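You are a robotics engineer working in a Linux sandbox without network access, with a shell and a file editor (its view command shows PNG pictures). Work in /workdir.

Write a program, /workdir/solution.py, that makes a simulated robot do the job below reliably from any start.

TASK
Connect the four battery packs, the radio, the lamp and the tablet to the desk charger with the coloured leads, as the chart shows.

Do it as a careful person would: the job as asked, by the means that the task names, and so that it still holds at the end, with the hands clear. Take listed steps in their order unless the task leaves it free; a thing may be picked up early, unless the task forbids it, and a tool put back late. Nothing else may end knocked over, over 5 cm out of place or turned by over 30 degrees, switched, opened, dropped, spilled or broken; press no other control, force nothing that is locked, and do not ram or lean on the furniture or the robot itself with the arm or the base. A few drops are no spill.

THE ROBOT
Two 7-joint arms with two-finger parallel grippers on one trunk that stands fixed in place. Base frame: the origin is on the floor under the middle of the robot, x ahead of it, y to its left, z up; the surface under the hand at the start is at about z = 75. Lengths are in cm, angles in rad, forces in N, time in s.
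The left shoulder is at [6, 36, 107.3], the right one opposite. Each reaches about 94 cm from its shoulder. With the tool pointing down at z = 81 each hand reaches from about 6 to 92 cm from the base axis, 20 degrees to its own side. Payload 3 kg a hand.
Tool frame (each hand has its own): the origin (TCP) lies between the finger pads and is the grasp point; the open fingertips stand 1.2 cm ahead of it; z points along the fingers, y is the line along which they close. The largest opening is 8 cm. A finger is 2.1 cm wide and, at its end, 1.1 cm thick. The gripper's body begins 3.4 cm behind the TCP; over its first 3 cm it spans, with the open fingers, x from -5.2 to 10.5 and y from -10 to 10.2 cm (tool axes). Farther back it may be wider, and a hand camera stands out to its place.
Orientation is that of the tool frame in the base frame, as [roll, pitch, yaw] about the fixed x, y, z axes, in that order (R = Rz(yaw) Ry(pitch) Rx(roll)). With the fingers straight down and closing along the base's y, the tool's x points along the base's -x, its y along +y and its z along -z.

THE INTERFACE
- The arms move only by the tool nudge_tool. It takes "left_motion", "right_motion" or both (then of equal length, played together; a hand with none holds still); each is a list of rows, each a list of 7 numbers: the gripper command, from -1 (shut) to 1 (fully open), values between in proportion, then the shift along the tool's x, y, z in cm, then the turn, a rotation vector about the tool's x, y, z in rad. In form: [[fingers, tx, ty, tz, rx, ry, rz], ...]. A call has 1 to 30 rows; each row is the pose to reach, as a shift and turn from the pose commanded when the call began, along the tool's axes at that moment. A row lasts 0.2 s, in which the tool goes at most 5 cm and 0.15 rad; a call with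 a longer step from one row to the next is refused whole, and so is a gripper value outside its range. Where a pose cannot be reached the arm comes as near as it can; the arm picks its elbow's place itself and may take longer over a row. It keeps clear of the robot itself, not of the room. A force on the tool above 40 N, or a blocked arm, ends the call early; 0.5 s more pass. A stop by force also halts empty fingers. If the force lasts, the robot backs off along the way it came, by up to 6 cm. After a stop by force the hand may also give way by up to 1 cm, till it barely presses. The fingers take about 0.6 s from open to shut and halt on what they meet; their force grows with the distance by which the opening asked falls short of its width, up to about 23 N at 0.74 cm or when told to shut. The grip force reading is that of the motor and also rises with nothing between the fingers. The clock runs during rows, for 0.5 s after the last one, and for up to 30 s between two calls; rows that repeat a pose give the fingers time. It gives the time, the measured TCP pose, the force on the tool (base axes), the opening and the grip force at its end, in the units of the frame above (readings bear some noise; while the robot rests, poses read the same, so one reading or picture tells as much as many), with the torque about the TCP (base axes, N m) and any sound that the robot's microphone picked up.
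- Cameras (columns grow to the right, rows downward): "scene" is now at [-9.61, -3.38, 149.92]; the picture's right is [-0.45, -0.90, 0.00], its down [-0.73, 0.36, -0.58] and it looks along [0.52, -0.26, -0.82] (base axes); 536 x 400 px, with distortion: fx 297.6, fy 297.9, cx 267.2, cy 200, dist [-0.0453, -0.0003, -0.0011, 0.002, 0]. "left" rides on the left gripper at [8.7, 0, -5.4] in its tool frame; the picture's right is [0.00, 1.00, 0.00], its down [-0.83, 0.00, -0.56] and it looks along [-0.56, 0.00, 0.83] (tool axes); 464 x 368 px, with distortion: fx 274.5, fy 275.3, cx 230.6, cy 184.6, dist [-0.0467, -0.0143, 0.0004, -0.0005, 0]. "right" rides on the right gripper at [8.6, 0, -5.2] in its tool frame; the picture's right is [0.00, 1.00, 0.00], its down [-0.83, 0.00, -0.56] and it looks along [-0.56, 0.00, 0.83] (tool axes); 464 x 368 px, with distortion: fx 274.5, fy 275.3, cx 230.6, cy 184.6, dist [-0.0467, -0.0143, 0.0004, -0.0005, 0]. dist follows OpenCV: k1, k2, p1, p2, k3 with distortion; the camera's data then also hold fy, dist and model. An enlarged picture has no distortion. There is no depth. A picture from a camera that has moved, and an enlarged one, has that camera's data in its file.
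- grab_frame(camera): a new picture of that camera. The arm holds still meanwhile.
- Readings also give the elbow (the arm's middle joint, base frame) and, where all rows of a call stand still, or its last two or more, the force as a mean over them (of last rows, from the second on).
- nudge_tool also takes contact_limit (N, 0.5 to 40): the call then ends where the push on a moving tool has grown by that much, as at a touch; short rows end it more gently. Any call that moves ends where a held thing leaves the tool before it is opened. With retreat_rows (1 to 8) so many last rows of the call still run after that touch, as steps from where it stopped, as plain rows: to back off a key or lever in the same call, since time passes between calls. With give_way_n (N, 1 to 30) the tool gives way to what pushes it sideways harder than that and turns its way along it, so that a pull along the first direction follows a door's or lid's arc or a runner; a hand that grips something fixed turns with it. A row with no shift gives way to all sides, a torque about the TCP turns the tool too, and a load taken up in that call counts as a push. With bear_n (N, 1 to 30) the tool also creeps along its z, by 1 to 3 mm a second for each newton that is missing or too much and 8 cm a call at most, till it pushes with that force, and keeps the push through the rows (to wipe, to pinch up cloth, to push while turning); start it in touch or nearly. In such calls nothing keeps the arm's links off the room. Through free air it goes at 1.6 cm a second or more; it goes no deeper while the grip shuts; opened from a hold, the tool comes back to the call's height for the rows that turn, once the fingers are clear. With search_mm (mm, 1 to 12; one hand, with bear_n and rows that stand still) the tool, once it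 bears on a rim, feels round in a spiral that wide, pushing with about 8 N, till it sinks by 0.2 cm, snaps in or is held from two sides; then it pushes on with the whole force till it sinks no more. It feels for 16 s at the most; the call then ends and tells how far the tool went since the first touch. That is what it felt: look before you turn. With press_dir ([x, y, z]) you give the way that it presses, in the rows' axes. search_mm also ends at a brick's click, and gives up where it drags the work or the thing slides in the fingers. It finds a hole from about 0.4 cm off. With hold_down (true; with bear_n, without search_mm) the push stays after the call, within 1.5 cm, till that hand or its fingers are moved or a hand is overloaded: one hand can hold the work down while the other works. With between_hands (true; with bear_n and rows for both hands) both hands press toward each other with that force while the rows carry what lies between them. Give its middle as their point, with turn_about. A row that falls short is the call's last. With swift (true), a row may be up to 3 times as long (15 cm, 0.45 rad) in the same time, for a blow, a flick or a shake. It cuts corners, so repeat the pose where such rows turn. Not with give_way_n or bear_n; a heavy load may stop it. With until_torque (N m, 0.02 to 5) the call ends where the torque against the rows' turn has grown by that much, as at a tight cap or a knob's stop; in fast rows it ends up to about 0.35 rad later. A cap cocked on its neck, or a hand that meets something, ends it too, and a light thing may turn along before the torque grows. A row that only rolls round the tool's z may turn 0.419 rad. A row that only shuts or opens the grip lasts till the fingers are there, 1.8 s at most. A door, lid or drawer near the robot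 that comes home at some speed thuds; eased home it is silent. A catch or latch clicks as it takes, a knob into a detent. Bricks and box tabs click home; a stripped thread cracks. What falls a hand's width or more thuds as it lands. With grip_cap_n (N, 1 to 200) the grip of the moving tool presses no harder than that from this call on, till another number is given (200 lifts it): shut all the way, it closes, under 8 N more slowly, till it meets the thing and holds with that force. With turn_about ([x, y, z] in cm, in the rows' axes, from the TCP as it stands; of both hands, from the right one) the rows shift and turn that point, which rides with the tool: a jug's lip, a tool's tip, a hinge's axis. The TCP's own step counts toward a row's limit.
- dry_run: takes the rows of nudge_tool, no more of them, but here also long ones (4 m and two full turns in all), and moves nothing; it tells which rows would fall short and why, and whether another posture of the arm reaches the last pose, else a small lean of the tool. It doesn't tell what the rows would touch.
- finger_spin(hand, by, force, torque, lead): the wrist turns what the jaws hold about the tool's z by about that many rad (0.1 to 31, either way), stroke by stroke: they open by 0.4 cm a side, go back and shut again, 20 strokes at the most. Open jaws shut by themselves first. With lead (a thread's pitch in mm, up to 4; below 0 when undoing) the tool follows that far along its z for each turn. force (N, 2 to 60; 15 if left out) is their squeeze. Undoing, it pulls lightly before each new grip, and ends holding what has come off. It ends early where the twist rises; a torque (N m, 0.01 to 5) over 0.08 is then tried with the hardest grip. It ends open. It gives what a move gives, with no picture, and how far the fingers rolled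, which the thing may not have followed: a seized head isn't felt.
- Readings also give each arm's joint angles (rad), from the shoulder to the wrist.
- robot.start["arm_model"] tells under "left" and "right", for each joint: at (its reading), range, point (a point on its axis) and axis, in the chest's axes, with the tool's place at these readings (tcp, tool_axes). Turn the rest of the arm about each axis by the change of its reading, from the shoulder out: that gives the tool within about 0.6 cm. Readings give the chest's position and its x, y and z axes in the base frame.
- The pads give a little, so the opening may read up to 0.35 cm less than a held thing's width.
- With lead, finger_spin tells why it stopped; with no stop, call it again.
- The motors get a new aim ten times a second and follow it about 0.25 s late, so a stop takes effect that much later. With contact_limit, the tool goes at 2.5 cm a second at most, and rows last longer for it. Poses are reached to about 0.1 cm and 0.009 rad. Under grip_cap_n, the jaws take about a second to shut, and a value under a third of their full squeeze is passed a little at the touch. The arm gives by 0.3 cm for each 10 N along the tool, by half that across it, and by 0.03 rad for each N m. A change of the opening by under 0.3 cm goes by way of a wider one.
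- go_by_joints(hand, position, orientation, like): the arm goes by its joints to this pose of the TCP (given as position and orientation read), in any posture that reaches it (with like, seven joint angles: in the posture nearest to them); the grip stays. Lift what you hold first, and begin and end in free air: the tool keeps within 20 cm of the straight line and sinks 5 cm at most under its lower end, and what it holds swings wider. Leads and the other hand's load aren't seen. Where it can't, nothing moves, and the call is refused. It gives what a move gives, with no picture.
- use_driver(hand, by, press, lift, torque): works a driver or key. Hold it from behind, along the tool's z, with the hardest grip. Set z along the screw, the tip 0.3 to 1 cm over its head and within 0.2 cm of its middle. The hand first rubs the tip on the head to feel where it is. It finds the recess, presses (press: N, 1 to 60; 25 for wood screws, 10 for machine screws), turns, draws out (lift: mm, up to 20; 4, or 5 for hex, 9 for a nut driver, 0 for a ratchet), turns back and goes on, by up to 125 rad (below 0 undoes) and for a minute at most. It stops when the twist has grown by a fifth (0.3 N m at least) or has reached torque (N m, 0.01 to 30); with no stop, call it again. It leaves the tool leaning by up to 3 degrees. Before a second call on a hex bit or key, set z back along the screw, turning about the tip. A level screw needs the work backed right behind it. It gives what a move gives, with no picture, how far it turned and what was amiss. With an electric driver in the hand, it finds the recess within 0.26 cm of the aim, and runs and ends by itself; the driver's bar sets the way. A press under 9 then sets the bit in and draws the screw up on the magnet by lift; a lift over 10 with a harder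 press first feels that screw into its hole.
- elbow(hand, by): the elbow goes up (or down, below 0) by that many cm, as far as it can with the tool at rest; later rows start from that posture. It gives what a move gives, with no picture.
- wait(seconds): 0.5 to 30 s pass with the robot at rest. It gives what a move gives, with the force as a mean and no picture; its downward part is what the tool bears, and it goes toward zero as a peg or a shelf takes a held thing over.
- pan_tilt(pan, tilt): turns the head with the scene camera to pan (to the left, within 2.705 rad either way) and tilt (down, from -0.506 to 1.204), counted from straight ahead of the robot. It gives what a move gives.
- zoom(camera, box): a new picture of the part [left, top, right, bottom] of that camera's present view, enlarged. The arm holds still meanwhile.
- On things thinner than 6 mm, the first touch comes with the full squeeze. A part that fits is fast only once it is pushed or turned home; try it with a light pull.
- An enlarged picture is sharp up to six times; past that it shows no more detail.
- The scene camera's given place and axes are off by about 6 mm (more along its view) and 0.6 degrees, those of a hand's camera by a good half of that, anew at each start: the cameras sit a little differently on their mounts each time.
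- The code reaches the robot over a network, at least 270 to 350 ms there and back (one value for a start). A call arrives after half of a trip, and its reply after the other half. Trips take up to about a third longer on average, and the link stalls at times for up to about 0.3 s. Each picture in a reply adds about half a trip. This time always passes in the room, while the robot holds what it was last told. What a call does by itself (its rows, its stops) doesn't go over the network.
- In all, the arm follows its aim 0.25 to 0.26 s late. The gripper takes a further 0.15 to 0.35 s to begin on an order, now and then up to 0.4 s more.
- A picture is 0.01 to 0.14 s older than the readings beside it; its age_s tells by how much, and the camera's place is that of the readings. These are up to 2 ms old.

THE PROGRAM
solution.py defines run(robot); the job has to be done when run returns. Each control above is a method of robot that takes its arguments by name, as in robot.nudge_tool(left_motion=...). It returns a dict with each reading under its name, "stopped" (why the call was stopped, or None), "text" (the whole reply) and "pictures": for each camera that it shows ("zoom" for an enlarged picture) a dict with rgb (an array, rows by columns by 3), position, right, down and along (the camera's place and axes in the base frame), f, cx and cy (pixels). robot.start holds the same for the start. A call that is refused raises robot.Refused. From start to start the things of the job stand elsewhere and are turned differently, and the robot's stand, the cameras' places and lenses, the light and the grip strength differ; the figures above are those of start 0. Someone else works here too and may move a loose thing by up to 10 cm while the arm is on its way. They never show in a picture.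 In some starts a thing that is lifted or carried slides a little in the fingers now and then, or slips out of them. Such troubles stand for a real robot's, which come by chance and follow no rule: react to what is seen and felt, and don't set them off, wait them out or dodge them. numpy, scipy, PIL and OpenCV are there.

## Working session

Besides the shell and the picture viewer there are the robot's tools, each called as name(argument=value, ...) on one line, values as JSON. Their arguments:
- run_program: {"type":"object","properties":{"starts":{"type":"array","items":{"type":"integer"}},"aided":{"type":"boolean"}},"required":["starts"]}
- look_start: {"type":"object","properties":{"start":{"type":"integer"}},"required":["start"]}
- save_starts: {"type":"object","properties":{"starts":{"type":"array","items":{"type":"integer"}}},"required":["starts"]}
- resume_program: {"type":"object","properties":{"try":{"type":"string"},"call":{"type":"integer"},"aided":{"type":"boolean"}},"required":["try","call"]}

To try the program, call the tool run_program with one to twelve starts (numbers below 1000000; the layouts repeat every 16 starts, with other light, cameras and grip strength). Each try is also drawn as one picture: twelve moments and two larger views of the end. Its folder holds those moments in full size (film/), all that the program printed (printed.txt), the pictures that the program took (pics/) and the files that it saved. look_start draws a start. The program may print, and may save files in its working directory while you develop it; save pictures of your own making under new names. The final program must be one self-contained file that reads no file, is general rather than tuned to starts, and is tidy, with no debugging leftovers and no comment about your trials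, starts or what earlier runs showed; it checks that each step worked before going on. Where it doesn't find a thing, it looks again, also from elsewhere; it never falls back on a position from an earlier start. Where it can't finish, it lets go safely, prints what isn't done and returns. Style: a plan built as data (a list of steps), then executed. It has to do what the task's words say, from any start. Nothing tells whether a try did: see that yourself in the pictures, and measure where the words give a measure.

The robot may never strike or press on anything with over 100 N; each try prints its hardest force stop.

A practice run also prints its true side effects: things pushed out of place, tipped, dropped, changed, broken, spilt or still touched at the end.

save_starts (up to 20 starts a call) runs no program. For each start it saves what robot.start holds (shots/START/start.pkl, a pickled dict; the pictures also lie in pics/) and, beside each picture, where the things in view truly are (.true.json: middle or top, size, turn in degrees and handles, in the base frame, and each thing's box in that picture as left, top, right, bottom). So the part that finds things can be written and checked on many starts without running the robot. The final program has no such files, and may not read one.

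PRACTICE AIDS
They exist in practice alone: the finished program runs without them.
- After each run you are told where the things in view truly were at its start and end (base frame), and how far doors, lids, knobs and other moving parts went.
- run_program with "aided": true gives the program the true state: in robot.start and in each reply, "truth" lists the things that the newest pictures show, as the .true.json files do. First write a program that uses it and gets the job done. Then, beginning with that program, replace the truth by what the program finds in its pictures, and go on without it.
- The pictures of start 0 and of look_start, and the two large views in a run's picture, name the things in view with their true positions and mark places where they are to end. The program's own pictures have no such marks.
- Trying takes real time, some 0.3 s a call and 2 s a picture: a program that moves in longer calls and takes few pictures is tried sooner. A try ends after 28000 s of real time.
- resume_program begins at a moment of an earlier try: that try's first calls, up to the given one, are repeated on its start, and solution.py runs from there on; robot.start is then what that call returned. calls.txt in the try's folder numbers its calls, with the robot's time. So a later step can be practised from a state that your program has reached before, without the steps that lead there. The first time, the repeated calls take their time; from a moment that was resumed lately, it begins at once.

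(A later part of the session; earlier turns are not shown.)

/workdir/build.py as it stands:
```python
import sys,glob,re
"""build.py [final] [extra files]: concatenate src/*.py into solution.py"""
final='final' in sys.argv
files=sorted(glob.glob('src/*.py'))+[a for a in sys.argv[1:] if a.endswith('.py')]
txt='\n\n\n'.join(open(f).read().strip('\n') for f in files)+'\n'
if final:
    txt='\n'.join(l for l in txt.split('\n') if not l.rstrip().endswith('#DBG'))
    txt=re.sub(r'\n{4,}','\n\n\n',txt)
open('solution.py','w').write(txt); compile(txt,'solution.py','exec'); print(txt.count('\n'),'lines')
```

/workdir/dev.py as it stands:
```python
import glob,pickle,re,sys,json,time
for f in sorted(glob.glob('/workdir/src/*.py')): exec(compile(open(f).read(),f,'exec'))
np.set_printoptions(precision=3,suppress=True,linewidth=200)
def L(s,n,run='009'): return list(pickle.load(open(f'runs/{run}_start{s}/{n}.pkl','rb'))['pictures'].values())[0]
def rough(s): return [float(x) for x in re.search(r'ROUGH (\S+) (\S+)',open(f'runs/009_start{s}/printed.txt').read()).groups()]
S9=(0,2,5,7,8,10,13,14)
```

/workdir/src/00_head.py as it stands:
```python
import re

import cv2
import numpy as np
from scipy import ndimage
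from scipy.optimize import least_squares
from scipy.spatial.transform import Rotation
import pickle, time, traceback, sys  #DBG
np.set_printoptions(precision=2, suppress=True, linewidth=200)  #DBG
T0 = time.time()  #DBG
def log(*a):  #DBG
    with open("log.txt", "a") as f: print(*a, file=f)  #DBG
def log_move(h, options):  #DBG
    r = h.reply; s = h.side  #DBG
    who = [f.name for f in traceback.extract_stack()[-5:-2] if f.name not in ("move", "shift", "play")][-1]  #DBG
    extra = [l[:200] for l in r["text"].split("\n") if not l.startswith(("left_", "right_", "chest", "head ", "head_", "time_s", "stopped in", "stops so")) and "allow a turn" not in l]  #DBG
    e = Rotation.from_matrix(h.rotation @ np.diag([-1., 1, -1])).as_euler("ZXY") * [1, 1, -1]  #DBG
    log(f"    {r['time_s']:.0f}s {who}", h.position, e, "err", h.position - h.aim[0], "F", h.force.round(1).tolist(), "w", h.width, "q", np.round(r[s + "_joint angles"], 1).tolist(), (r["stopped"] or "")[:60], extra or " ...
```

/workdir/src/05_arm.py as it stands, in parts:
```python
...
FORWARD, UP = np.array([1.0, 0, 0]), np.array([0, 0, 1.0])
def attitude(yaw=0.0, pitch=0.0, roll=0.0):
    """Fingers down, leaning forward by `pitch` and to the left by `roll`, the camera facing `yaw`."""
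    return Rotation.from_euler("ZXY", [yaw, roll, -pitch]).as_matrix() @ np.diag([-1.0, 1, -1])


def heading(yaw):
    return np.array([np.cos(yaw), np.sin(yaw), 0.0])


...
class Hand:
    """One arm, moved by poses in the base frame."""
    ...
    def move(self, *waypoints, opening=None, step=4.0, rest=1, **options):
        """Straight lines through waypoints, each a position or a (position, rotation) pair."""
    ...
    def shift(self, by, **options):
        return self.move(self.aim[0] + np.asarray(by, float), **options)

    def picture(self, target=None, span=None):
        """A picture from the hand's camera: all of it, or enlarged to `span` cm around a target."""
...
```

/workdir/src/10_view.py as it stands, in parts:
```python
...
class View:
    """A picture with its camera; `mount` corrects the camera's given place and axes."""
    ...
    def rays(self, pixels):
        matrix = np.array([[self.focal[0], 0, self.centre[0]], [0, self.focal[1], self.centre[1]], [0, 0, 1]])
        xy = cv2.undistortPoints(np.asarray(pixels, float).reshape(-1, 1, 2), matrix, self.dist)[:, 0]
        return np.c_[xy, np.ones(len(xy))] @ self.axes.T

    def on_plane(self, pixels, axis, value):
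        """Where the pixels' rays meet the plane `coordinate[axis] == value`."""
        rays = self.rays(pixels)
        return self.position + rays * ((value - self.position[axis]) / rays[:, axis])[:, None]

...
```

```bash
cd /workdir && cat runs/010_start0/log.txt | cut -c1-230; for s in 3 6 13; do echo == $s; grep -v "^    " runs/010_start$s/log.txt | cut -c1-250; grep "reach" runs/010_start$s/log.txt | cut -c1-300; done
```

```text
    4s run [ 30.14  47.96 107.89] [ 0. -0. -0.] err [ 0.14 -0.04 -0.11] F [-0.7, 0.8, -0.4] w 8.01 q [0.1, -1.1, -0.5, 2.8, -0.4, 1.4, -0.0]  
    7s run [ 41.82 -15.04 111.96] [ 0. -0.  0.] err [-0.18 -0.04 -0.04] F [0.7, 0.8, -0.3] w 7.99 q [0.0, -0.5, 0.5, 2.4, 0.2, 1.2, 0.3]  
[56.8  -1.03 75.  ]
    9s run [ 44.64 -29.18 116.87] [ 0.  -0.   0.4] err [-0.16 -0.15 -0.13] F [0.3, 0.7, -0.5] w 7.99 q [-0.1, -0.8, 0.2, 2.6, 0.2, 0.9, 0.0]  
{'red': ('port 4', 'pack 3'), 'orange': ('port A', 'lamp'), 'yellow': ('port 3', 'pack 4'), 'green': ('port C', 'tablet'), 'blue': ('port 2', 'pack 1'), 'purple': ('port B', 'radio'), 'black': ('port 1', 'pack 2')}
    13s run [44.93 -0.73 98.35] [-0. -0.  0.] err [0.13 0.3  0.35] F [-0.1, 0.0, 0.7] w 7.99 q [-0.0, 0.1, 0.8, 2.3, -0.1, 0.8, 0.8]  
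    15s run [57.73 -1.08 88.95] [-0.  -0.  -0.1] err [ 0.15 -0.05  0.03] F [0.8, 0.2, -0.6] w 7.99 q [0.0, 0.6, 0.6, 1.8, -0.4, 0.9, 0.8]  
    17s run [54.21 -7.22 87.78] [0.5  0.25 0.4 ] err [ 0.03 -0.1   0.04] F [0.0, -0.1, -0.1] w 7.99 q [-0.4, 0.5, 0.8, 2.4, -0.5, 0.0, 0.3]  
    21s run [56.9  -8.76 88.66] [-0.6 -0.2  0.1] err [ 0.01 -0.14 -0.01] F [0.5, 0.0, -0.5] w 7.99 q [0.2, 0.4, 0.3, 2.0, -0.4, 0.9, 1.4]  
    24s run [ 51.86 -21.16  87.84] [ 0.   -0.    0.45] err [-0.21 -0.13  0.03] F [0.0, 0.0, 0.1] w 7.99 q [0.2, 0.2, -0.0, 2.5, -1.4, 0.1, 1.6]  
    27s run [ 57.13 -26.58  88.71] [0.7 0.2 0.1] err [-0.   -0.16  0.04] F [-0.2, -0.4, -1.0] w 7.99 q [-0.9, 0.4, 1.0, 2.3, -0.2, 0.6, -0.4]  
    31s run [ 57.42 -28.36  88.58] [-0.7  -0.25  0.1 ] err [-0.04 -0.1   0.03] F [0.6, 0.0, -0.1] w 7.99 q [-0.3, 0.3, 0.5, 2.2, -0.5, 0.9, 1.3]  
    35s run [ 53.01 -38.13  88.14] [ 0.3 -0.2  0.3] err [-0.06  0.01 -0.08] F [-0.5, 0.2, 0.1] w 7.99 q [-0.6, 0.1, 0.4, 2.6, -1.0, 0.1, 0.4]  
    37s run [ 52.37 -49.36  88.01] [-0.1  -0.15  0.4 ] err [-0.33 -0.16  0.08] F [0.1, -0.5, -0.7] w 7.99 q [-0.7, 0.2, 0.2, 2.6, -1.3, 0.0, 0.9]  
    40s run [ 55.73 -52.31  88.93] [-0.6 -0.   0.1] err [-0.01 -0.    0.06] F [0.5, 0.1, -0.8] w 7.99 q [-0.8, 0.2, 0.5, 2.4, -0.3, 0.5, 0.5]  
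    42s run [ 55.39 -53.91  88.58] [-0.3  -0.25  0.2 ] err [0.05 0.06 0.2 ] F [1.7, 1.6, 3.4] w 7.99 q [-0.7, 0.2, 0.4, 2.4, -0.8, 0.4, 0.6]  
calibrate [-0.22  0.04 -0.99  4.76  3.73 -1.04] sd [0.03 0.05 0.02 0.04 0.03 0.05] res [0.01 0.02 0.06]
sockets {'pack': 4, 'port': 4, 'usb': 3, 'radio': 1, 'lamp': 1, 'tablet': 1} [2, 2, 3, 3, 3, 3, 3, 4, 5, 5, 4, 2, 3, 3] [0.65, 0.77, 0.88, 1.28, 1.07, 1.05, 1.02, 1.06, 1.33, 1.12, 1.16, 1.11, 0.78, 1.05]
calibrate [-0.2   0.05 -1.    5.19  3.5  -0.82] sd [0.04 0.06 0.02 0.04 0.03 0.06] res [0.01 0.02 0.05]
sockets {'pack': 4, 'port': 4, 'usb': 3, 'radio': 1, 'lamp': 1, 'tablet': 1} [2, 2, 3, 3, 3, 3, 3, 4, 5, 5, 3, 2, 3, 3] [0.67, 0.79, 0.88, 1.24, 0.99, 0.89, 0.96, 0.98, 1.16, 1.02, 1.07, 1.17, 0.94, 0.99]
[[ 56.51  56.52  56.51  56.52  56.48  56.49  56.5   56.51  56.51  56.52  56.52  56.52  56.5   56.51]
 [  3.71   0.3   -3.11  -6.51 -14.51 -17.41 -20.31 -23.21 -27.12 -30.02 -32.92 -41.72 -51.31 -60.7 ]
 [ 78.6   78.6   78.6   78.6   78.6   78.59  78.59  78.59  78.59  78.57  78.57  78.59  78.59  78.6 ]]
    74s run [ 48.38 -55.79  84.02] [0.  0.  0.2] err [-0.13 -0.09  0.02] F [0.4, 0.0, 0.2] w 1.19 q [-1.2, 0.3, 0.6, 2.6, -0.3, 0.2, -0.2]  
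    78s run [ 48.47 -59.23  83.97] [ 0.  -0.   0.2] err [-0.04  5.47 -0.03] F [0.3, 0.6, 0.2] w 1.19 q [-1.3, 0.3, 0.7, 2.5, -0.4, 0.2, -0.3] stopped in row 14 (right hand): the force on the tool change 
WALL 1.4740308045296544
    79s run [ 50.46 -58.84  83.96] [0.  0.  0.2] err [-0.05 -0.11 -0.04] F [0.2, 0.1, 0.6] w 1.19 q [-1.2, 0.3, 0.6, 2.5, -0.4, 0.2, -0.2]  
    81s run [ 51.95 -58.58  79.58] [0.  0.  0.2] err [-0.06  0.15 -0.02] F [0.0, -0.6, 0.1] w 1.19 q [-1.0, 0.5, 0.4, 2.4, -0.5, 0.1, -0.1]  
    83s run [ 53.08 -58.67  79.72] [0.  0.  0.2] err [-2.93  0.06  0.12] F [-0.6, 1.0, -0.3] w 1.19 q [-1.0, 0.5, 0.4, 2.4, -0.5, 0.2, -0.1] stopped in row 6 (right hand): the force on the tool changed 
TABLET -3.430797788545135
    84s run [ 49.97 -58.81  79.42] [-0.  -0.   0.2] err [-0.11 -0.14 -0.3 ] F [0.7, 0.2, -0.7] w 1.19 q [-1.0, 0.4, 0.4, 2.5, -0.5, 0.1, -0.2]  
    86s run [ 51.4  -51.44  79.54] [-0.   -0.    0.36] err [-0.11 -0.13 -0.16] F [-0.3, -0.2, 0.7] w 1.19 q [-0.7, 0.4, 0.2, 2.6, -0.5, -0.2, 0.0]  
    89s run [ 53.42 -51.39  79.65] [-0.   -0.    0.36] err [-2.59 -0.08 -0.05] F [-0.8, 0.1, -0.3] w 1.19 q [-0.7, 0.4, 0.2, 2.5, -0.5, -0.2, 0.0] stopped in row 8 (right hand): the force on the tool changed 
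LAMP 0.35 -3.0907977885451317
    90s run [ 50.38 -51.43  79.68] [-0.   -0.    0.36] err [-0.04 -0.04  0.03] F [0.0, -0.4, -0.4] w 1.19 q [-0.7, 0.4, 0.2, 2.6, -0.5, -0.2, -0.0]  
    91s run [ 51.36 -51.41  79.67] [-0.   -0.    0.45] err [-0.15 -0.1  -0.03] F [0.4, -0.5, 0.2] w 1.19 q [-0.6, 0.5, 0.1, 2.6, -0.5, -0.4, -0.0]  
    94s run [ 54.   -51.41  79.68] [-0.   -0.    0.45] err [-2.01 -0.1  -0.02] F [-0.1, 0.2, -0.1] w 1.19 q [-0.6, 0.5, 0.1, 2.5, -0.5, -0.3, -0.0] stopped in row 10 (right hand): the force on the tool change 
LAMP 0.45 -2.5107977885451334
    96s run [ 50.92 -51.14  79.85] [-0.   -0.    0.45] err [-0.08  0.27  0.17] F [-0.1, -1.1, 0.9] w 1.19 q [-0.6, 0.4, 0.1, 2.6, -0.5, -0.4, -0.0]  
    97s run [ 51.51 -51.21  79.86] [-0.   -0.    0.54] err [-0.    0.1   0.16] F [-0.9, -0.9, -0.4] w 1.19 q [-0.6, 0.5, 0.1, 2.6, -0.5, -0.5, -0.1]  
    100s run [ 54.72 -51.25  79.7 ] [-0.   -0.    0.54] err [-1.29  0.06  0.  ] F [0.1, -0.2, -0.1] w 1.19 q [-0.6, 0.5, 0.1, 2.5, -0.4, -0.5, -0.0] stopped in row 13 (right hand): the force on the tool change 
LAMP 0.55 -1.7907977885451345
    102s run [ 51.84 -51.35  83.71] [-0.   -0.    0.54] err [ 0.12 -0.1   0.01] F [-0.2, 0.2, -0.2] w 1.19 q [-0.7, 0.4, 0.2, 2.7, -0.5, -0.4, 0.0]  
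    105s run [ 53.69 -10.47  82.07] [0.  0.  0.2] err [0.18 0.04 0.07] F [-0.5, 0.6, -0.2] w 1.19 q [1.0, 0.4, -0.5, 2.4, 0.3, 0.2, 0.3]  
    106s run [ 53.63 -10.51  77.99] [0.  0.  0.2] err [ 0.12 -0.   -0.01] F [0.3, -0.1, -0.4] w 1.19 q [0.9, 0.5, -0.3, 2.3, 0.4, 0.1, 0.2]  
    108s run [ 53.55 -10.61  77.5 ] [0.  0.  0.2] err [ 0.04 -0.1   2.  ] F [0.9, -0.9, 0.2] w 1.19 q [0.9, 0.6, -0.3, 2.3, 0.4, 0.1, 0.2] stopped in row 5 (right hand): the force on the tool changed 
TABLE 0.2 77.5
    110s run [ 53.49 -10.45  81.47] [0.01 0.   0.2 ] err [-0.06  0.16 -0.03] F [1.1, 0.3, -0.6] w 1.19 q [1.0, 0.5, -0.4, 2.4, 0.4, 0.2, 0.3]  
    111s run [ 53.45 -10.42  81.98] [-0.   -0.    0.55] err [-0.06  0.09 -0.02] F [0.3, 0.0, 0.1] w 1.19 q [1.2, 0.6, -0.6, 2.5, 0.4, -0.2, 0.4]  
    113s run [ 53.5  -10.25  78.07] [-0.   -0.    0.55] err [-0.01  0.26  0.07] F [-0.1, 1.4, 0.3] w 1.19 q [1.1, 0.7, -0.5, 2.4, 0.4, -0.3, 0.4]  
    114s run [ 53.43 -10.36  77.6 ] [-0.   -0.    0.55] err [-0.08  0.15  2.1 ] F [0.0, 0.3, 0.7] w 1.19 q [1.1, 0.7, -0.4, 2.4, 0.4, -0.3, 0.4] stopped in row 4 (right hand): the force on the tool changed 
TABLE 0.55 77.6
    116s run [ 53.46 -10.55  81.52] [-0.   -0.    0.55] err [ 0.03 -0.19 -0.08] F [0.5, -0.3, 0.4] w 1.19 q [1.2, 0.6, -0.5, 2.5, 0.4, -0.3, 0.4]  
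    117s run [ 53.5  -10.71  81.91] [0.   0.   0.65] err [-0.01 -0.2  -0.09] F [-0.3, 0.8, -0.1] w 1.19 q [1.2, 0.6, -0.6, 2.5, 0.4, -0.4, 0.4]  
    118s run [ 53.38 -10.72  77.85] [0.   0.   0.65] err [-0.13 -0.21 -0.15] F [0.0, 0.6, -0.4] w 1.19 q [1.2, 0.7, -0.5, 2.4, 0.4, -0.4, 0.5]  
    120s run [ 53.44 -10.63  77.62] [-0.   -0.    0.65] err [-0.07 -0.12  2.12] F [0.1, -0.5, -0.4] w 1.18 q [1.2, 0.7, -0.5, 2.4, 0.4, -0.5, 0.5] stopped in row 4 (right hand): the force on the tool changed 
TABLE 0.65 77.62
    121s run [ 53.34 -10.73  81.72] [0.   0.   0.65] err [-0.1 -0.1  0.1] F [-0.1, -0.6, -0.7] w 1.19 q [1.2, 0.6, -0.5, 2.5, 0.4, -0.4, 0.4]  
    124s run [ 44.66 -29.06 104.98] [-0.  0. -0.] err [ 0.15 -0.03 -0.02] F [-0.4, -0.7, -0.1] w 1.19 q [2.4, 0.7, -2.3, 2.6, 0.5, 1.1, -0.2]  
== 3
[61.95 15.08 75.  ]
None
calibrate [ 0.25  0.    0.6   5.27 -6.2   1.4 ] sd [0.08 0.08 0.03 0.04 0.03 0.05] res [0.   0.01 1.15]
sockets {'pack': 4, 'port': 3, 'usb': 2, 'radio': 1, 'lamp': 1, 'tablet': 1} [2, 2, 3, 3, 2, 2, 3, 2, 2, 2, 3, 2] [0.63, 0.73, 0.73, 0.73, 0.83, 0.82, 0.87, 0.78, 0.76, 0.73, 0.73, 0.76]
calibrate [ 0.19 -0.09  0.63  3.14 -2.23  1.26] sd [0.03 0.04 0.02 0.03 0.03 0.04] res [0.   0.01 0.01]
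sockets {'pack': 4, 'port': 4, 'usb': 3, 'radio': 1, 'lamp': 1, 'tablet': 1} [2, 2, 3, 3, 3, 3, 3, 3, 5, 3, 2, 2, 3, 3] [0.65, 0.75, 0.77, 0.83, 0.96, 0.97, 0.95, 1.01, 0.93, 0.98, 0.91, 0.77, 0.7, 0.82]
[[ 61.43  61.44  61.44  61.45  61.45  61.45  61.45  61.46  61.46  61.46  61.47  61.44  61.43  61.44]
 [ 18.7   15.31  11.91   8.51   0.51  -2.4   -5.3   -8.19 -12.1  -15.   -17.9  -26.69 -36.28 -45.66]
 [ 78.63  78.62  78.61  78.61  78.61  78.62  78.62  78.61  78.61  78.61  78.61  78.63  78.63  78.64]]
WALL 1.4218763688957168
TABLET -2.2975185168381316
LAMP 0.35 -3.0375185168381336
LAMP 0.45 -2.4875185168381293
LAMP 0.55 -1.6275185168381299
TABLE 0.2 77.26
TABLE 0.55 76.6
TABLE 0.65 76.85
== 6
[61.93  3.85 75.  ]
{'red': ('port 4', 'pack 3'), 'orange': ('port A', 'lamp'), 'yellow': ('port 3', 'pack 4'), 'green': ('port C', 'tablet'), 'blue': ('port 2', 'pack 1'), 'purple': ('port B', 'radio'), 'black': ('port 1', 'pack 2')}
calibrate [ 0.16 -0.09  0.11  5.08  5.63 -5.3 ] sd [0.05 0.06 0.02 0.03 0.03 0.05] res [0.   0.01 0.02]
sockets {'pack': 4, 'port': 4, 'usb': 4, 'radio': 1, 'lamp': 1, 'tablet': 0} [2, 2, 3, 3, 3, 2, 2, 2, 3, 3, 2, 2, 3, 3] [0.7, 0.75, 0.83, 0.86, 1.55, 0.88, 0.85, 0.86, 1.06, 0.94, 0.95, 0.88, 0.89, 0.77]
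calibrate [ 0.14 -0.08  0.12  5.38  6.57 -4.98] sd [0.02 0.04 0.02 0.03 0.03 0.04] res [0.   0.01 0.02]
sockets {'pack': 4, 'port': 4, 'usb': 3, 'radio': 1, 'lamp': 1, 'tablet': 1} [2, 2, 3, 3, 3, 3, 3, 4, 5, 5, 3, 2, 3, 3] [0.7, 0.79, 0.87, 0.9, 1.69, 0.96, 0.99, 1.02, 1.2, 1.01, 1.0, 0.93, 0.92, 0.95]
[[ 61.42  61.42  61.43  61.44  61.44  61.44  61.44  61.44  61.45  61.45  61.46  61.46  61.45  61.46]
 [  8.73   5.33   1.92  -1.47  -9.48 -12.38 -15.28 -18.17 -22.08 -24.98 -27.88 -36.69 -46.3  -55.7 ]
 [ 78.61  78.61  78.61  78.6   78.61  78.61  78.6   78.6   78.58  78.58  78.57  78.58  78.58  78.57]]
WALL 1.4791577313168958
TABLET -3.3324117541622655
LAMP 0.35 -3.0324117541622684
LAMP 0.45 -2.472411754162266
LAMP 0.55 -1.7924117541622664
TABLE 0.2 77.73
TABLE 0.55 77.62
TABLE 0.65 76.92
== 13
[76.2   9.26 75.  ]
{'red': ('port 4', 'pack 3'), 'orange': ('port A', 'lamp'), 'yellow': ('port 3', 'pack 4'), 'green': ('port C', 'tablet'), 'blue': ('port 2', 'pack 1'), 'purple': ('port B', 'radio'), 'black': ('port 1', 'pack 2')}
calibrate [-0.1   0.07 -0.14 -1.28 -4.48 -0.95] sd [0.03 0.04 0.02 0.04 0.03 0.05] res [0.01 0.02 0.89]
sockets {'pack': 5, 'port': 4, 'usb': 3, 'radio': 1, 'lamp': 1, 'tablet': 1} [2, 2, 3, 3, 2, 3, 3, 3, 4, 5, 4, 3, 2, 3, 3] [0.78, 0.8, 0.89, 0.9, 0.35, 0.99, 0.94, 0.95, 0.93, 1.36, 1.02, 1.02, 0.86, 0.93, 0.81]
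calibrate [-0.1   0.07 -0.14 -1.32 -4.73 -0.95] sd [0.03 0.04 0.02 0.04 0.03 0.05] res [0.01 0.02 0.05]
sockets {'pack': 4, 'port': 4, 'usb': 3, 'radio': 1, 'lamp': 1, 'tablet': 1} [2, 2, 3, 3, 3, 3, 3, 4, 5, 4, 3, 2, 3, 3] [0.77, 0.77, 0.86, 0.89, 0.95, 0.9, 0.92, 0.92, 1.35, 1.01, 1.04, 0.89, 1.01, 0.8]
[[ 76.42  76.42  76.45  76.45  76.49  76.48  76.48  76.48  76.47  76.47  76.46  76.54  76.48  76.48]
 [ 13.71  10.33   6.95   3.56  -4.45  -7.34 -10.24 -13.14 -17.03 -19.93 -22.83 -31.61 -41.23 -50.63]
 [ 78.67  78.68  78.71  78.71  78.65  78.66  78.66  78.67  78.67  78.68  78.69  78.64  78.68  78.68]]
WALL 1.3315640887893494
TABLET -3.384483598455688
LAMP 0.35 -3.094483598455696
LAMP 0.45 -2.5144835984556977
LAMP 0.55 -1.6944835984556903
TABLE 0.2 77.51
TABLE 0.55 76.61
TABLE 0.65 77.2
    15s run [71.23  9.39 93.  ] [-0.   -0.   -0.05] err [-5.75  0.13  4.08] F [0.2, -0.3, 0.3] w 7.98 q [0.5, 1.2, 0.3, 0.4, -0.3, 1.5, 0.7]  ['right hand out of reach, approached as far as the arm can: row 3 (row 3: the arm is stretched; short by 3.4 cm and 0.017 rad)']
    22s run [75.75  1.61 88.58] [-0.5  -0.14  0.1 ] err [-0.54 -0.06 -0.09] F [0.4, -0.2, -0.2] w 7.98 q [0.5, 1.3, 0.0, 0.5, -0.2, 1.4, 1.1]  ['right hand out of reach, approached as far as the arm can: row 11 (row 11: the arm is stretched; short by 0.3 cm and 0.105 rad)']
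```

```bash
cd /workdir && cat > t3.py <<'E'
from dev import *
m,S=pickle.load(open('runs/010_start0/cal.pkl','rb'))
V=[View(p,m) for p in pickle.load(open('runs/010_start0/views.pkl','rb'))]
ims=[cv2.resize(np.clip(V[i].rgb*1.7,0,255).astype(np.uint8)[...,::-1],None,fx=2,fy=2,interpolation=cv2.INTER_CUBIC) for i in (6,7,8,9)]
cv2.imwrite('view/a.png',np.vstack([np.hstack(ims[:2]),np.hstack(ims[2:])])); print(ims[0].shape)
E
python t3.py; grep -h "stopped" runs/010_start13/log.txt | cut -c1-150; grep -n -i "stopped\|force" runs/010_start13/calls.txt | head; cat runs/010_start13/printed.txt | tail -5
```

```text
(748, 928, 3)
    79s run [ 68.39 -49.3   84.16] [-0.   -0.01  0.2 ] err [-0.08  5.33  0.16] F [0.0, 0.1, -0.4] w 1.21 q [-0.4, 0.5, 0.2, 2.0, -0.2, 0.4, -0.1] stop
    84s run [ 73.09 -48.72  79.52] [-0.   -0.    0.21] err [-2.88  0.08 -0.08] F [-0.3, 0.2, 0.0] w 1.21 q [-0.4, 0.7, 0.2, 1.8, -0.2, 0.4, -0.1] stop
    90s run [ 73.38 -41.2   79.78] [ 0.   -0.    0.35] err [-2.59  0.03  0.08] F [0.3, -1.0, -0.7] w 1.21 q [-0.2, 0.7, 0.1, 1.9, -0.2, 0.2, 0.1] stop
    96s run [ 73.96 -41.29  79.65] [0.   0.   0.45] err [-2.01 -0.06 -0.05] F [-1.0, -0.3, 0.9] w 1.21 q [-0.2, 0.7, 0.1, 2.0, -0.2, 0.0, 0.1] stopped
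    102s run [ 74.78 -41.05  79.72] [-0.    0.    0.55] err [-1.19  0.18  0.02] F [-0.9, 0.0, -0.2] w 1.21 q [-0.2, 0.8, 0.1, 2.0, -0.2, -0.1, 0.1] st
    110s run [73.46 -0.59 77.51] [-0.   0.   0.2] err [0.27 0.37 2.22] F [0.5, -0.4, 0.7] w 1.21 q [0.6, 1.0, -0.1, 1.4, -0.1, 0.6, 0.6] stopped in ro
    117s run [73.55 -0.38 76.61] [-0.   -0.    0.55] err [0.08 0.07 1.11] F [-0.1, -0.2, 0.0] w 1.21 q [0.8, 1.0, -0.4, 1.6, -0.2, 0.2, 0.8] stopped i
    123s run [73.3  -0.41 77.2 ] [0.01 0.01 0.65] err [-0.17  0.04  1.7 ] F [-0.1, -0.7, 1.7] w 1.21 q [0.9, 1.0, -0.5, 1.6, -0.2, 0.0, 0.9] stopped i
```

View /workdir/view/a.png

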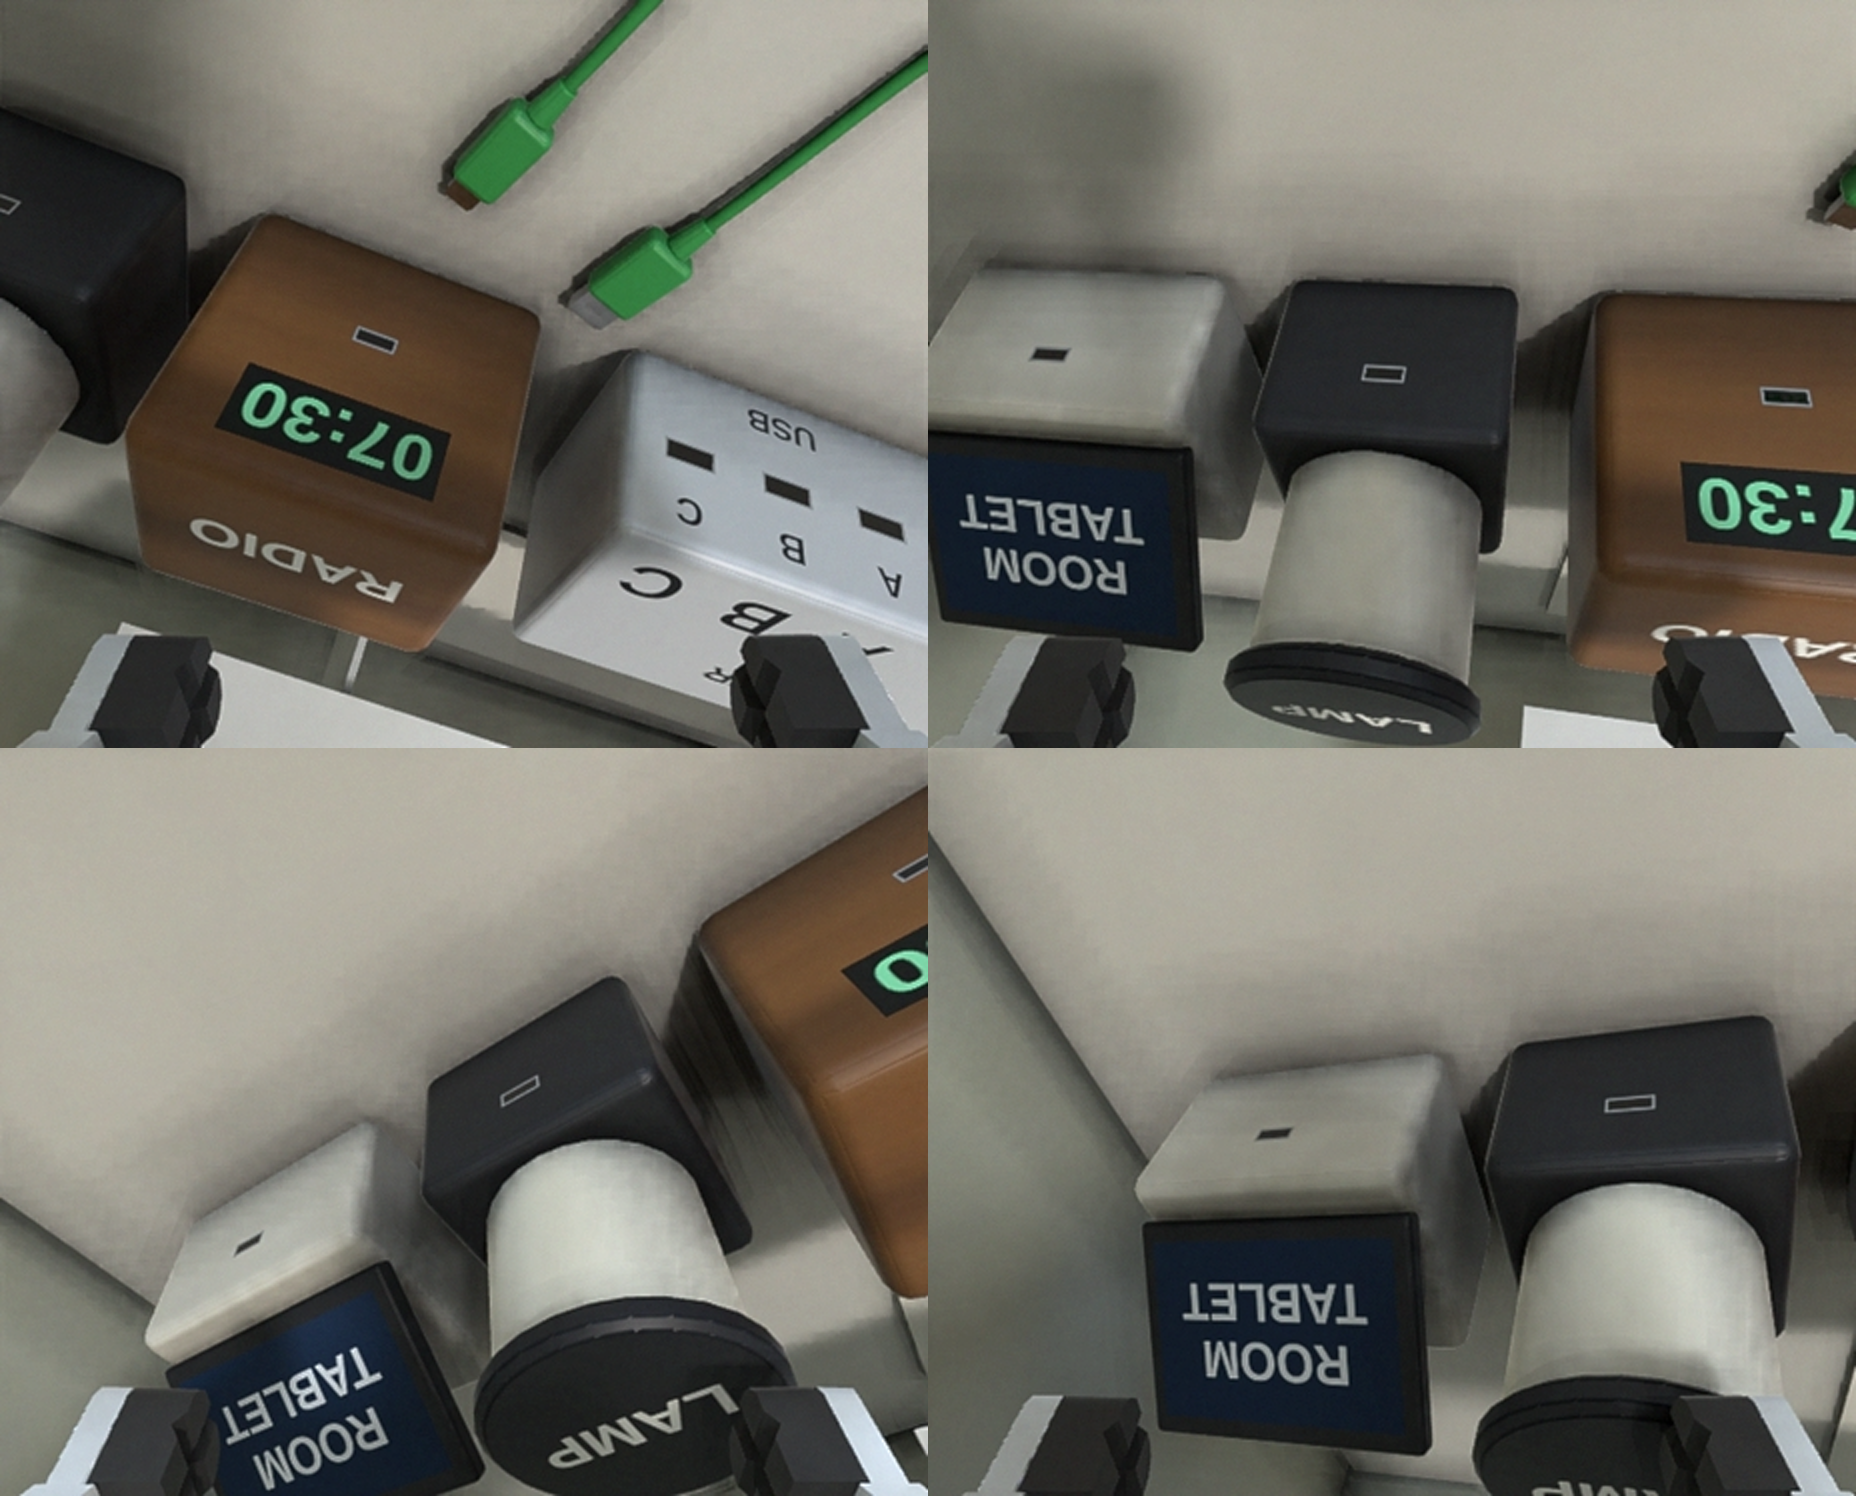

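save_starts(starts=[16,32,48,64,80,96,112])

```text
shots/16: start.pkl, pics/000_scene.true.json, pics/000_right.true.json, pics/000_left.true.json
shots/32: start.pkl, pics/000_scene.true.json, pics/000_right.true.json, pics/000_left.true.json
shots/48: start.pkl, pics/000_scene.true.json, pics/000_right.true.json, pics/000_left.true.json
shots/64: start.pkl, pics/000_scene.true.json, pics/000_right.true.json, pics/000_left.true.json
shots/80: start.pkl, pics/000_scene.true.json, pics/000_right.true.json, pics/000_left.true.json
shots/96: start.pkl, pics/000_scene.true.json, pics/000_right.true.json, pics/000_left.true.json
shots/112: start.pkl, pics/000_scene.true.json, pics/000_right.true.json, pics/000_left.true.json
```

```bash
cd /workdir && cat > t3.py <<'E'
from dev import *
m,S=pickle.load(open('runs/010_start0/cal.pkl','rb'))
V=[View(p,m) for p in pickle.load(open('runs/010_start0/views.pkl','rb'))]
def tri(obs):
    A=np.zeros((3,3));b=np.zeros(3)
    for i,px in obs:
        d=V[i].rays([px])[0]; d/=np.linalg.norm(d); M=np.eye(3)-np.outer(d,d); A+=M; b+=M@V[i].position
    return np.linalg.solve(A,b)
t=S['tablet']*[1,1,0]
print(tri([(7,(131.5,224)),(8,(194,257)),(9,(245,232.5))])-t, tri([(7,(137,325)),(8,(242,361)),(9,(251,352))])-t)
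print('edge',V[9].on_plane([(0,42),(104,205)],2,75)-t)
print('faces',V[7].on_plane([(146,140),(128,210),(184,143),(163,210),(294,146),(289,222),(338,148),(335,285)],0,56.5)-t)
for s in (0,16,32,48,64,80,96,112):
    p=pickle.load(open(f'shots/{s}/start.pkl','rb'))['pictures']; print(s,p['right']['f'],p['right']['cx'])
E
python t3.py
```

```text
[ 1.659  4.153 80.28 ] [ 5.794  4.393 84.521]
edge [[-8.747 -8.676 75.   ]
 [ 3.296 -9.102 75.   ]]
faces [[-0.01   4.133 75.564]
 [-0.01   4.556 80.48 ]
 [-0.01   6.439 75.682]
 [-0.01   6.369 80.33 ]
 [-0.01  12.596 75.58 ]
 [-0.01  12.606 80.503]
 [-0.01  14.905 75.6  ]
 [-0.01  14.672 83.466]]
0 274.5 230.6
16 274.5 230.6
32 274.5 230.6
48 274.5 230.6
64 274.5 230.6
80 274.5 230.6
96 274.5 230.6
112 274.5 230.6
```

```bash
cd /workdir && python - <<'E'
import pickle
K={tuple(pickle.load(open(f'shots/{s}/start.pkl','rb'))['left_contact_force']):i for i,s in enumerate((0,16,32,48,64,80,96,112))}
open('exp/key.py','w').write(f'KEY={K}\n'); print(K)
E
cat > exp/e2.py <<'E'
X=56.5; RADIO=np.array([X,-41.72,78.6]); TAB=np.array([X,-60.70,78.6]); LAMP=np.array([X,-51.31,78.6])
def rot(yaw=0,roll=0): return Rotation.from_euler("ZX",[yaw,roll]).as_matrix()
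def grasp(hand,C,yaw,pitch,roll=0,back=1.8,opening=2.6,front=1.3):
    F=np.array([*C,75.45])+front*heading(yaw); R=attitude(yaw,pitch,roll)
    P=F-back*heading(yaw)+np.array([-np.sin(yaw),np.cos(yaw),0])*np.tan(roll)*1.1; P[2]=76.5
    hand.move((P+[0,0,9],R),opening=opening); hand.move(P+[0,0,1.6],step=1.5,rest=3)
    hand.shift([0,0,-2.2],step=0.2,contact_limit=3); hand.shift([0,0,0.08],step=.1)
    if roll:
        hand.move(hand.aim[0]-[0,0,(opening-1.3)/2*np.sin(roll)],opening=1.5,rest=3)
    hand.move(hand.aim[0],opening=0,rest=4)
    inh=(hand.rotation.T@(F-hand.position),hand.rotation.T@rot(yaw)); inh[0][1]=0 if not roll else inh[0][1]
    log("grasp",inh[0],hand.width)
    hand.picture(hand.position,6)
    hand.shift([-1,0,5],step=1); hand.picture(hand.position,6)
    return inh
def at(inh,P,Q):
    R=Q@inh[1].T; return P-R@inh[0],R
def insert(hand,inh,S,Q,tag):
    ax=Q[:,0]; tip=S-0.7*ax
    pre=at(inh,tip-[0.8,0,0],Q)
    hand.move(pre,step=1.5,rest=3); e=pre[0]-hand.position; hand.shift(e,rest=3)
    hand.picture(hand.position,7)
    hand.shift([2.3,0,0],step=0.15,contact_limit=20); snap=hand.sounds
    d=(hand.position+hand.rotation@inh[0])[0]-X
    if not snap:
        hand.move(hand.aim[0],rest=2,bear_n=18,search_mm=3,press_dir=[float(v) for v in hand.rotation.T@FORWARD])
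    log("RESULT",tag,"direct",snap,round(d,2),"after",hand.sounds,(hand.position+hand.rotation@inh[0]-S))
    hand.picture(hand.position,7)
    return bool(snap or hand.sounds)
def run(robot):
    k=KEY[tuple(robot.start["left_contact_force"])]
    left, hand = Hand(robot, "left"), Hand(robot, "right")
    left.move(([38, left.position[1], 110], attitude()), [30, 48, 108])
    if k==0:
        for y in (-23.7,12.0):
            for d in (1.6,2.5,3.3,4.2,5.0):
                hand.move(([X-d,y,81],attitude()),opening=0.5,rest=4)
                hand.shift([0,0,-4.5],step=0.2,contact_limit=5); log("HULL",y,d,hand.position,hand.reply["stopped"])
                hand.move([X-d,y,81])
            hand.shift([-4,0,8])
        return
    if k==1:
        for pitch,roll in ((0.2,0),(0.2,0.2),(0.2,0.3),(0.5,0.3),(0.5,0.4)):
            hand.move(([X-7,TAB[1]+4,79.6],attitude(0,pitch,roll)),opening=0.5,rest=4)
            hand.shift([0,-7,0],step=0.25,contact_limit=5); log("WALL",pitch,roll,hand.position-TAB)
            hand.shift([0,0.5,0],rest=4)
            hand.shift([6,0,0],step=0.25,contact_limit=5); log("FRONT",pitch,roll,hand.position-TAB)
            hand.shift([-3,1,0])
        return
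    G=((52.2,-40.2),np.radians(-22))
    if k in (2,3,4):
        inh=grasp(hand,*G,0.35)
        for a in (0,0.1,0.17,0.24,0.31):
            Q={2:rot(0,-a),3:rot(-a,0),4:rot(-a*.52,-a*.85)}[k]
            insert(hand,inh,RADIO,Q,(k,a)); hand.shift([-2.5,0,0],step=0.3)
    else:
        pitch={5:0.2,6:0.4,7:0.55}[k]
        inh=grasp(hand,*G,pitch,roll=0.33)
        insert(hand,inh,RADIO,rot(),(k,"radio")); hand.shift([-2.5,0,0],step=0.3)
        hand.move(at(inh,TAB-[3,0,0],rot()),step=2,contact_limit=8)
        insert(hand,inh,TAB,rot(),(k,"tablet"))
E
python - <<'E'
import numpy as np
from scipy.spatial.transform import Rotation
R=Rotation.from_euler("ZXY",[0,0.3,0]).as_matrix()@np.diag([-1.,1,-1]); print(R[:,2])
E
sed -i 's/\[yaw, roll, -pitch\]/[yaw, -roll, -pitch]/; s/leaning forward by `pitch` and to the left by `roll`, the camera facing `yaw`/pointing forward by `pitch` and to the right by `roll`, the camera facing `yaw`/' src/05_arm.py; sed -i 's/\* \[1, 1, -1\]/* [1, -1, -1]/' src/00_head.py; python build.py exp/key.py exp/e2.py
```

```text
{(-1.2, -0.2, -0.5): 0, (0.4, -0.1, 0.7): 1, (0.1, -0.2, 0.4): 2, (-1.2, 0.4, 0.1): 3, (0.8, -0.5, -0.6): 4, (-0.7, 0.4, 0.3): 5, (0.2, -0.3, 0.3): 6, (-0.9, 0.6, 0.0): 7}
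[ 0.          0.29552021 -0.95533649]
435 lines
```

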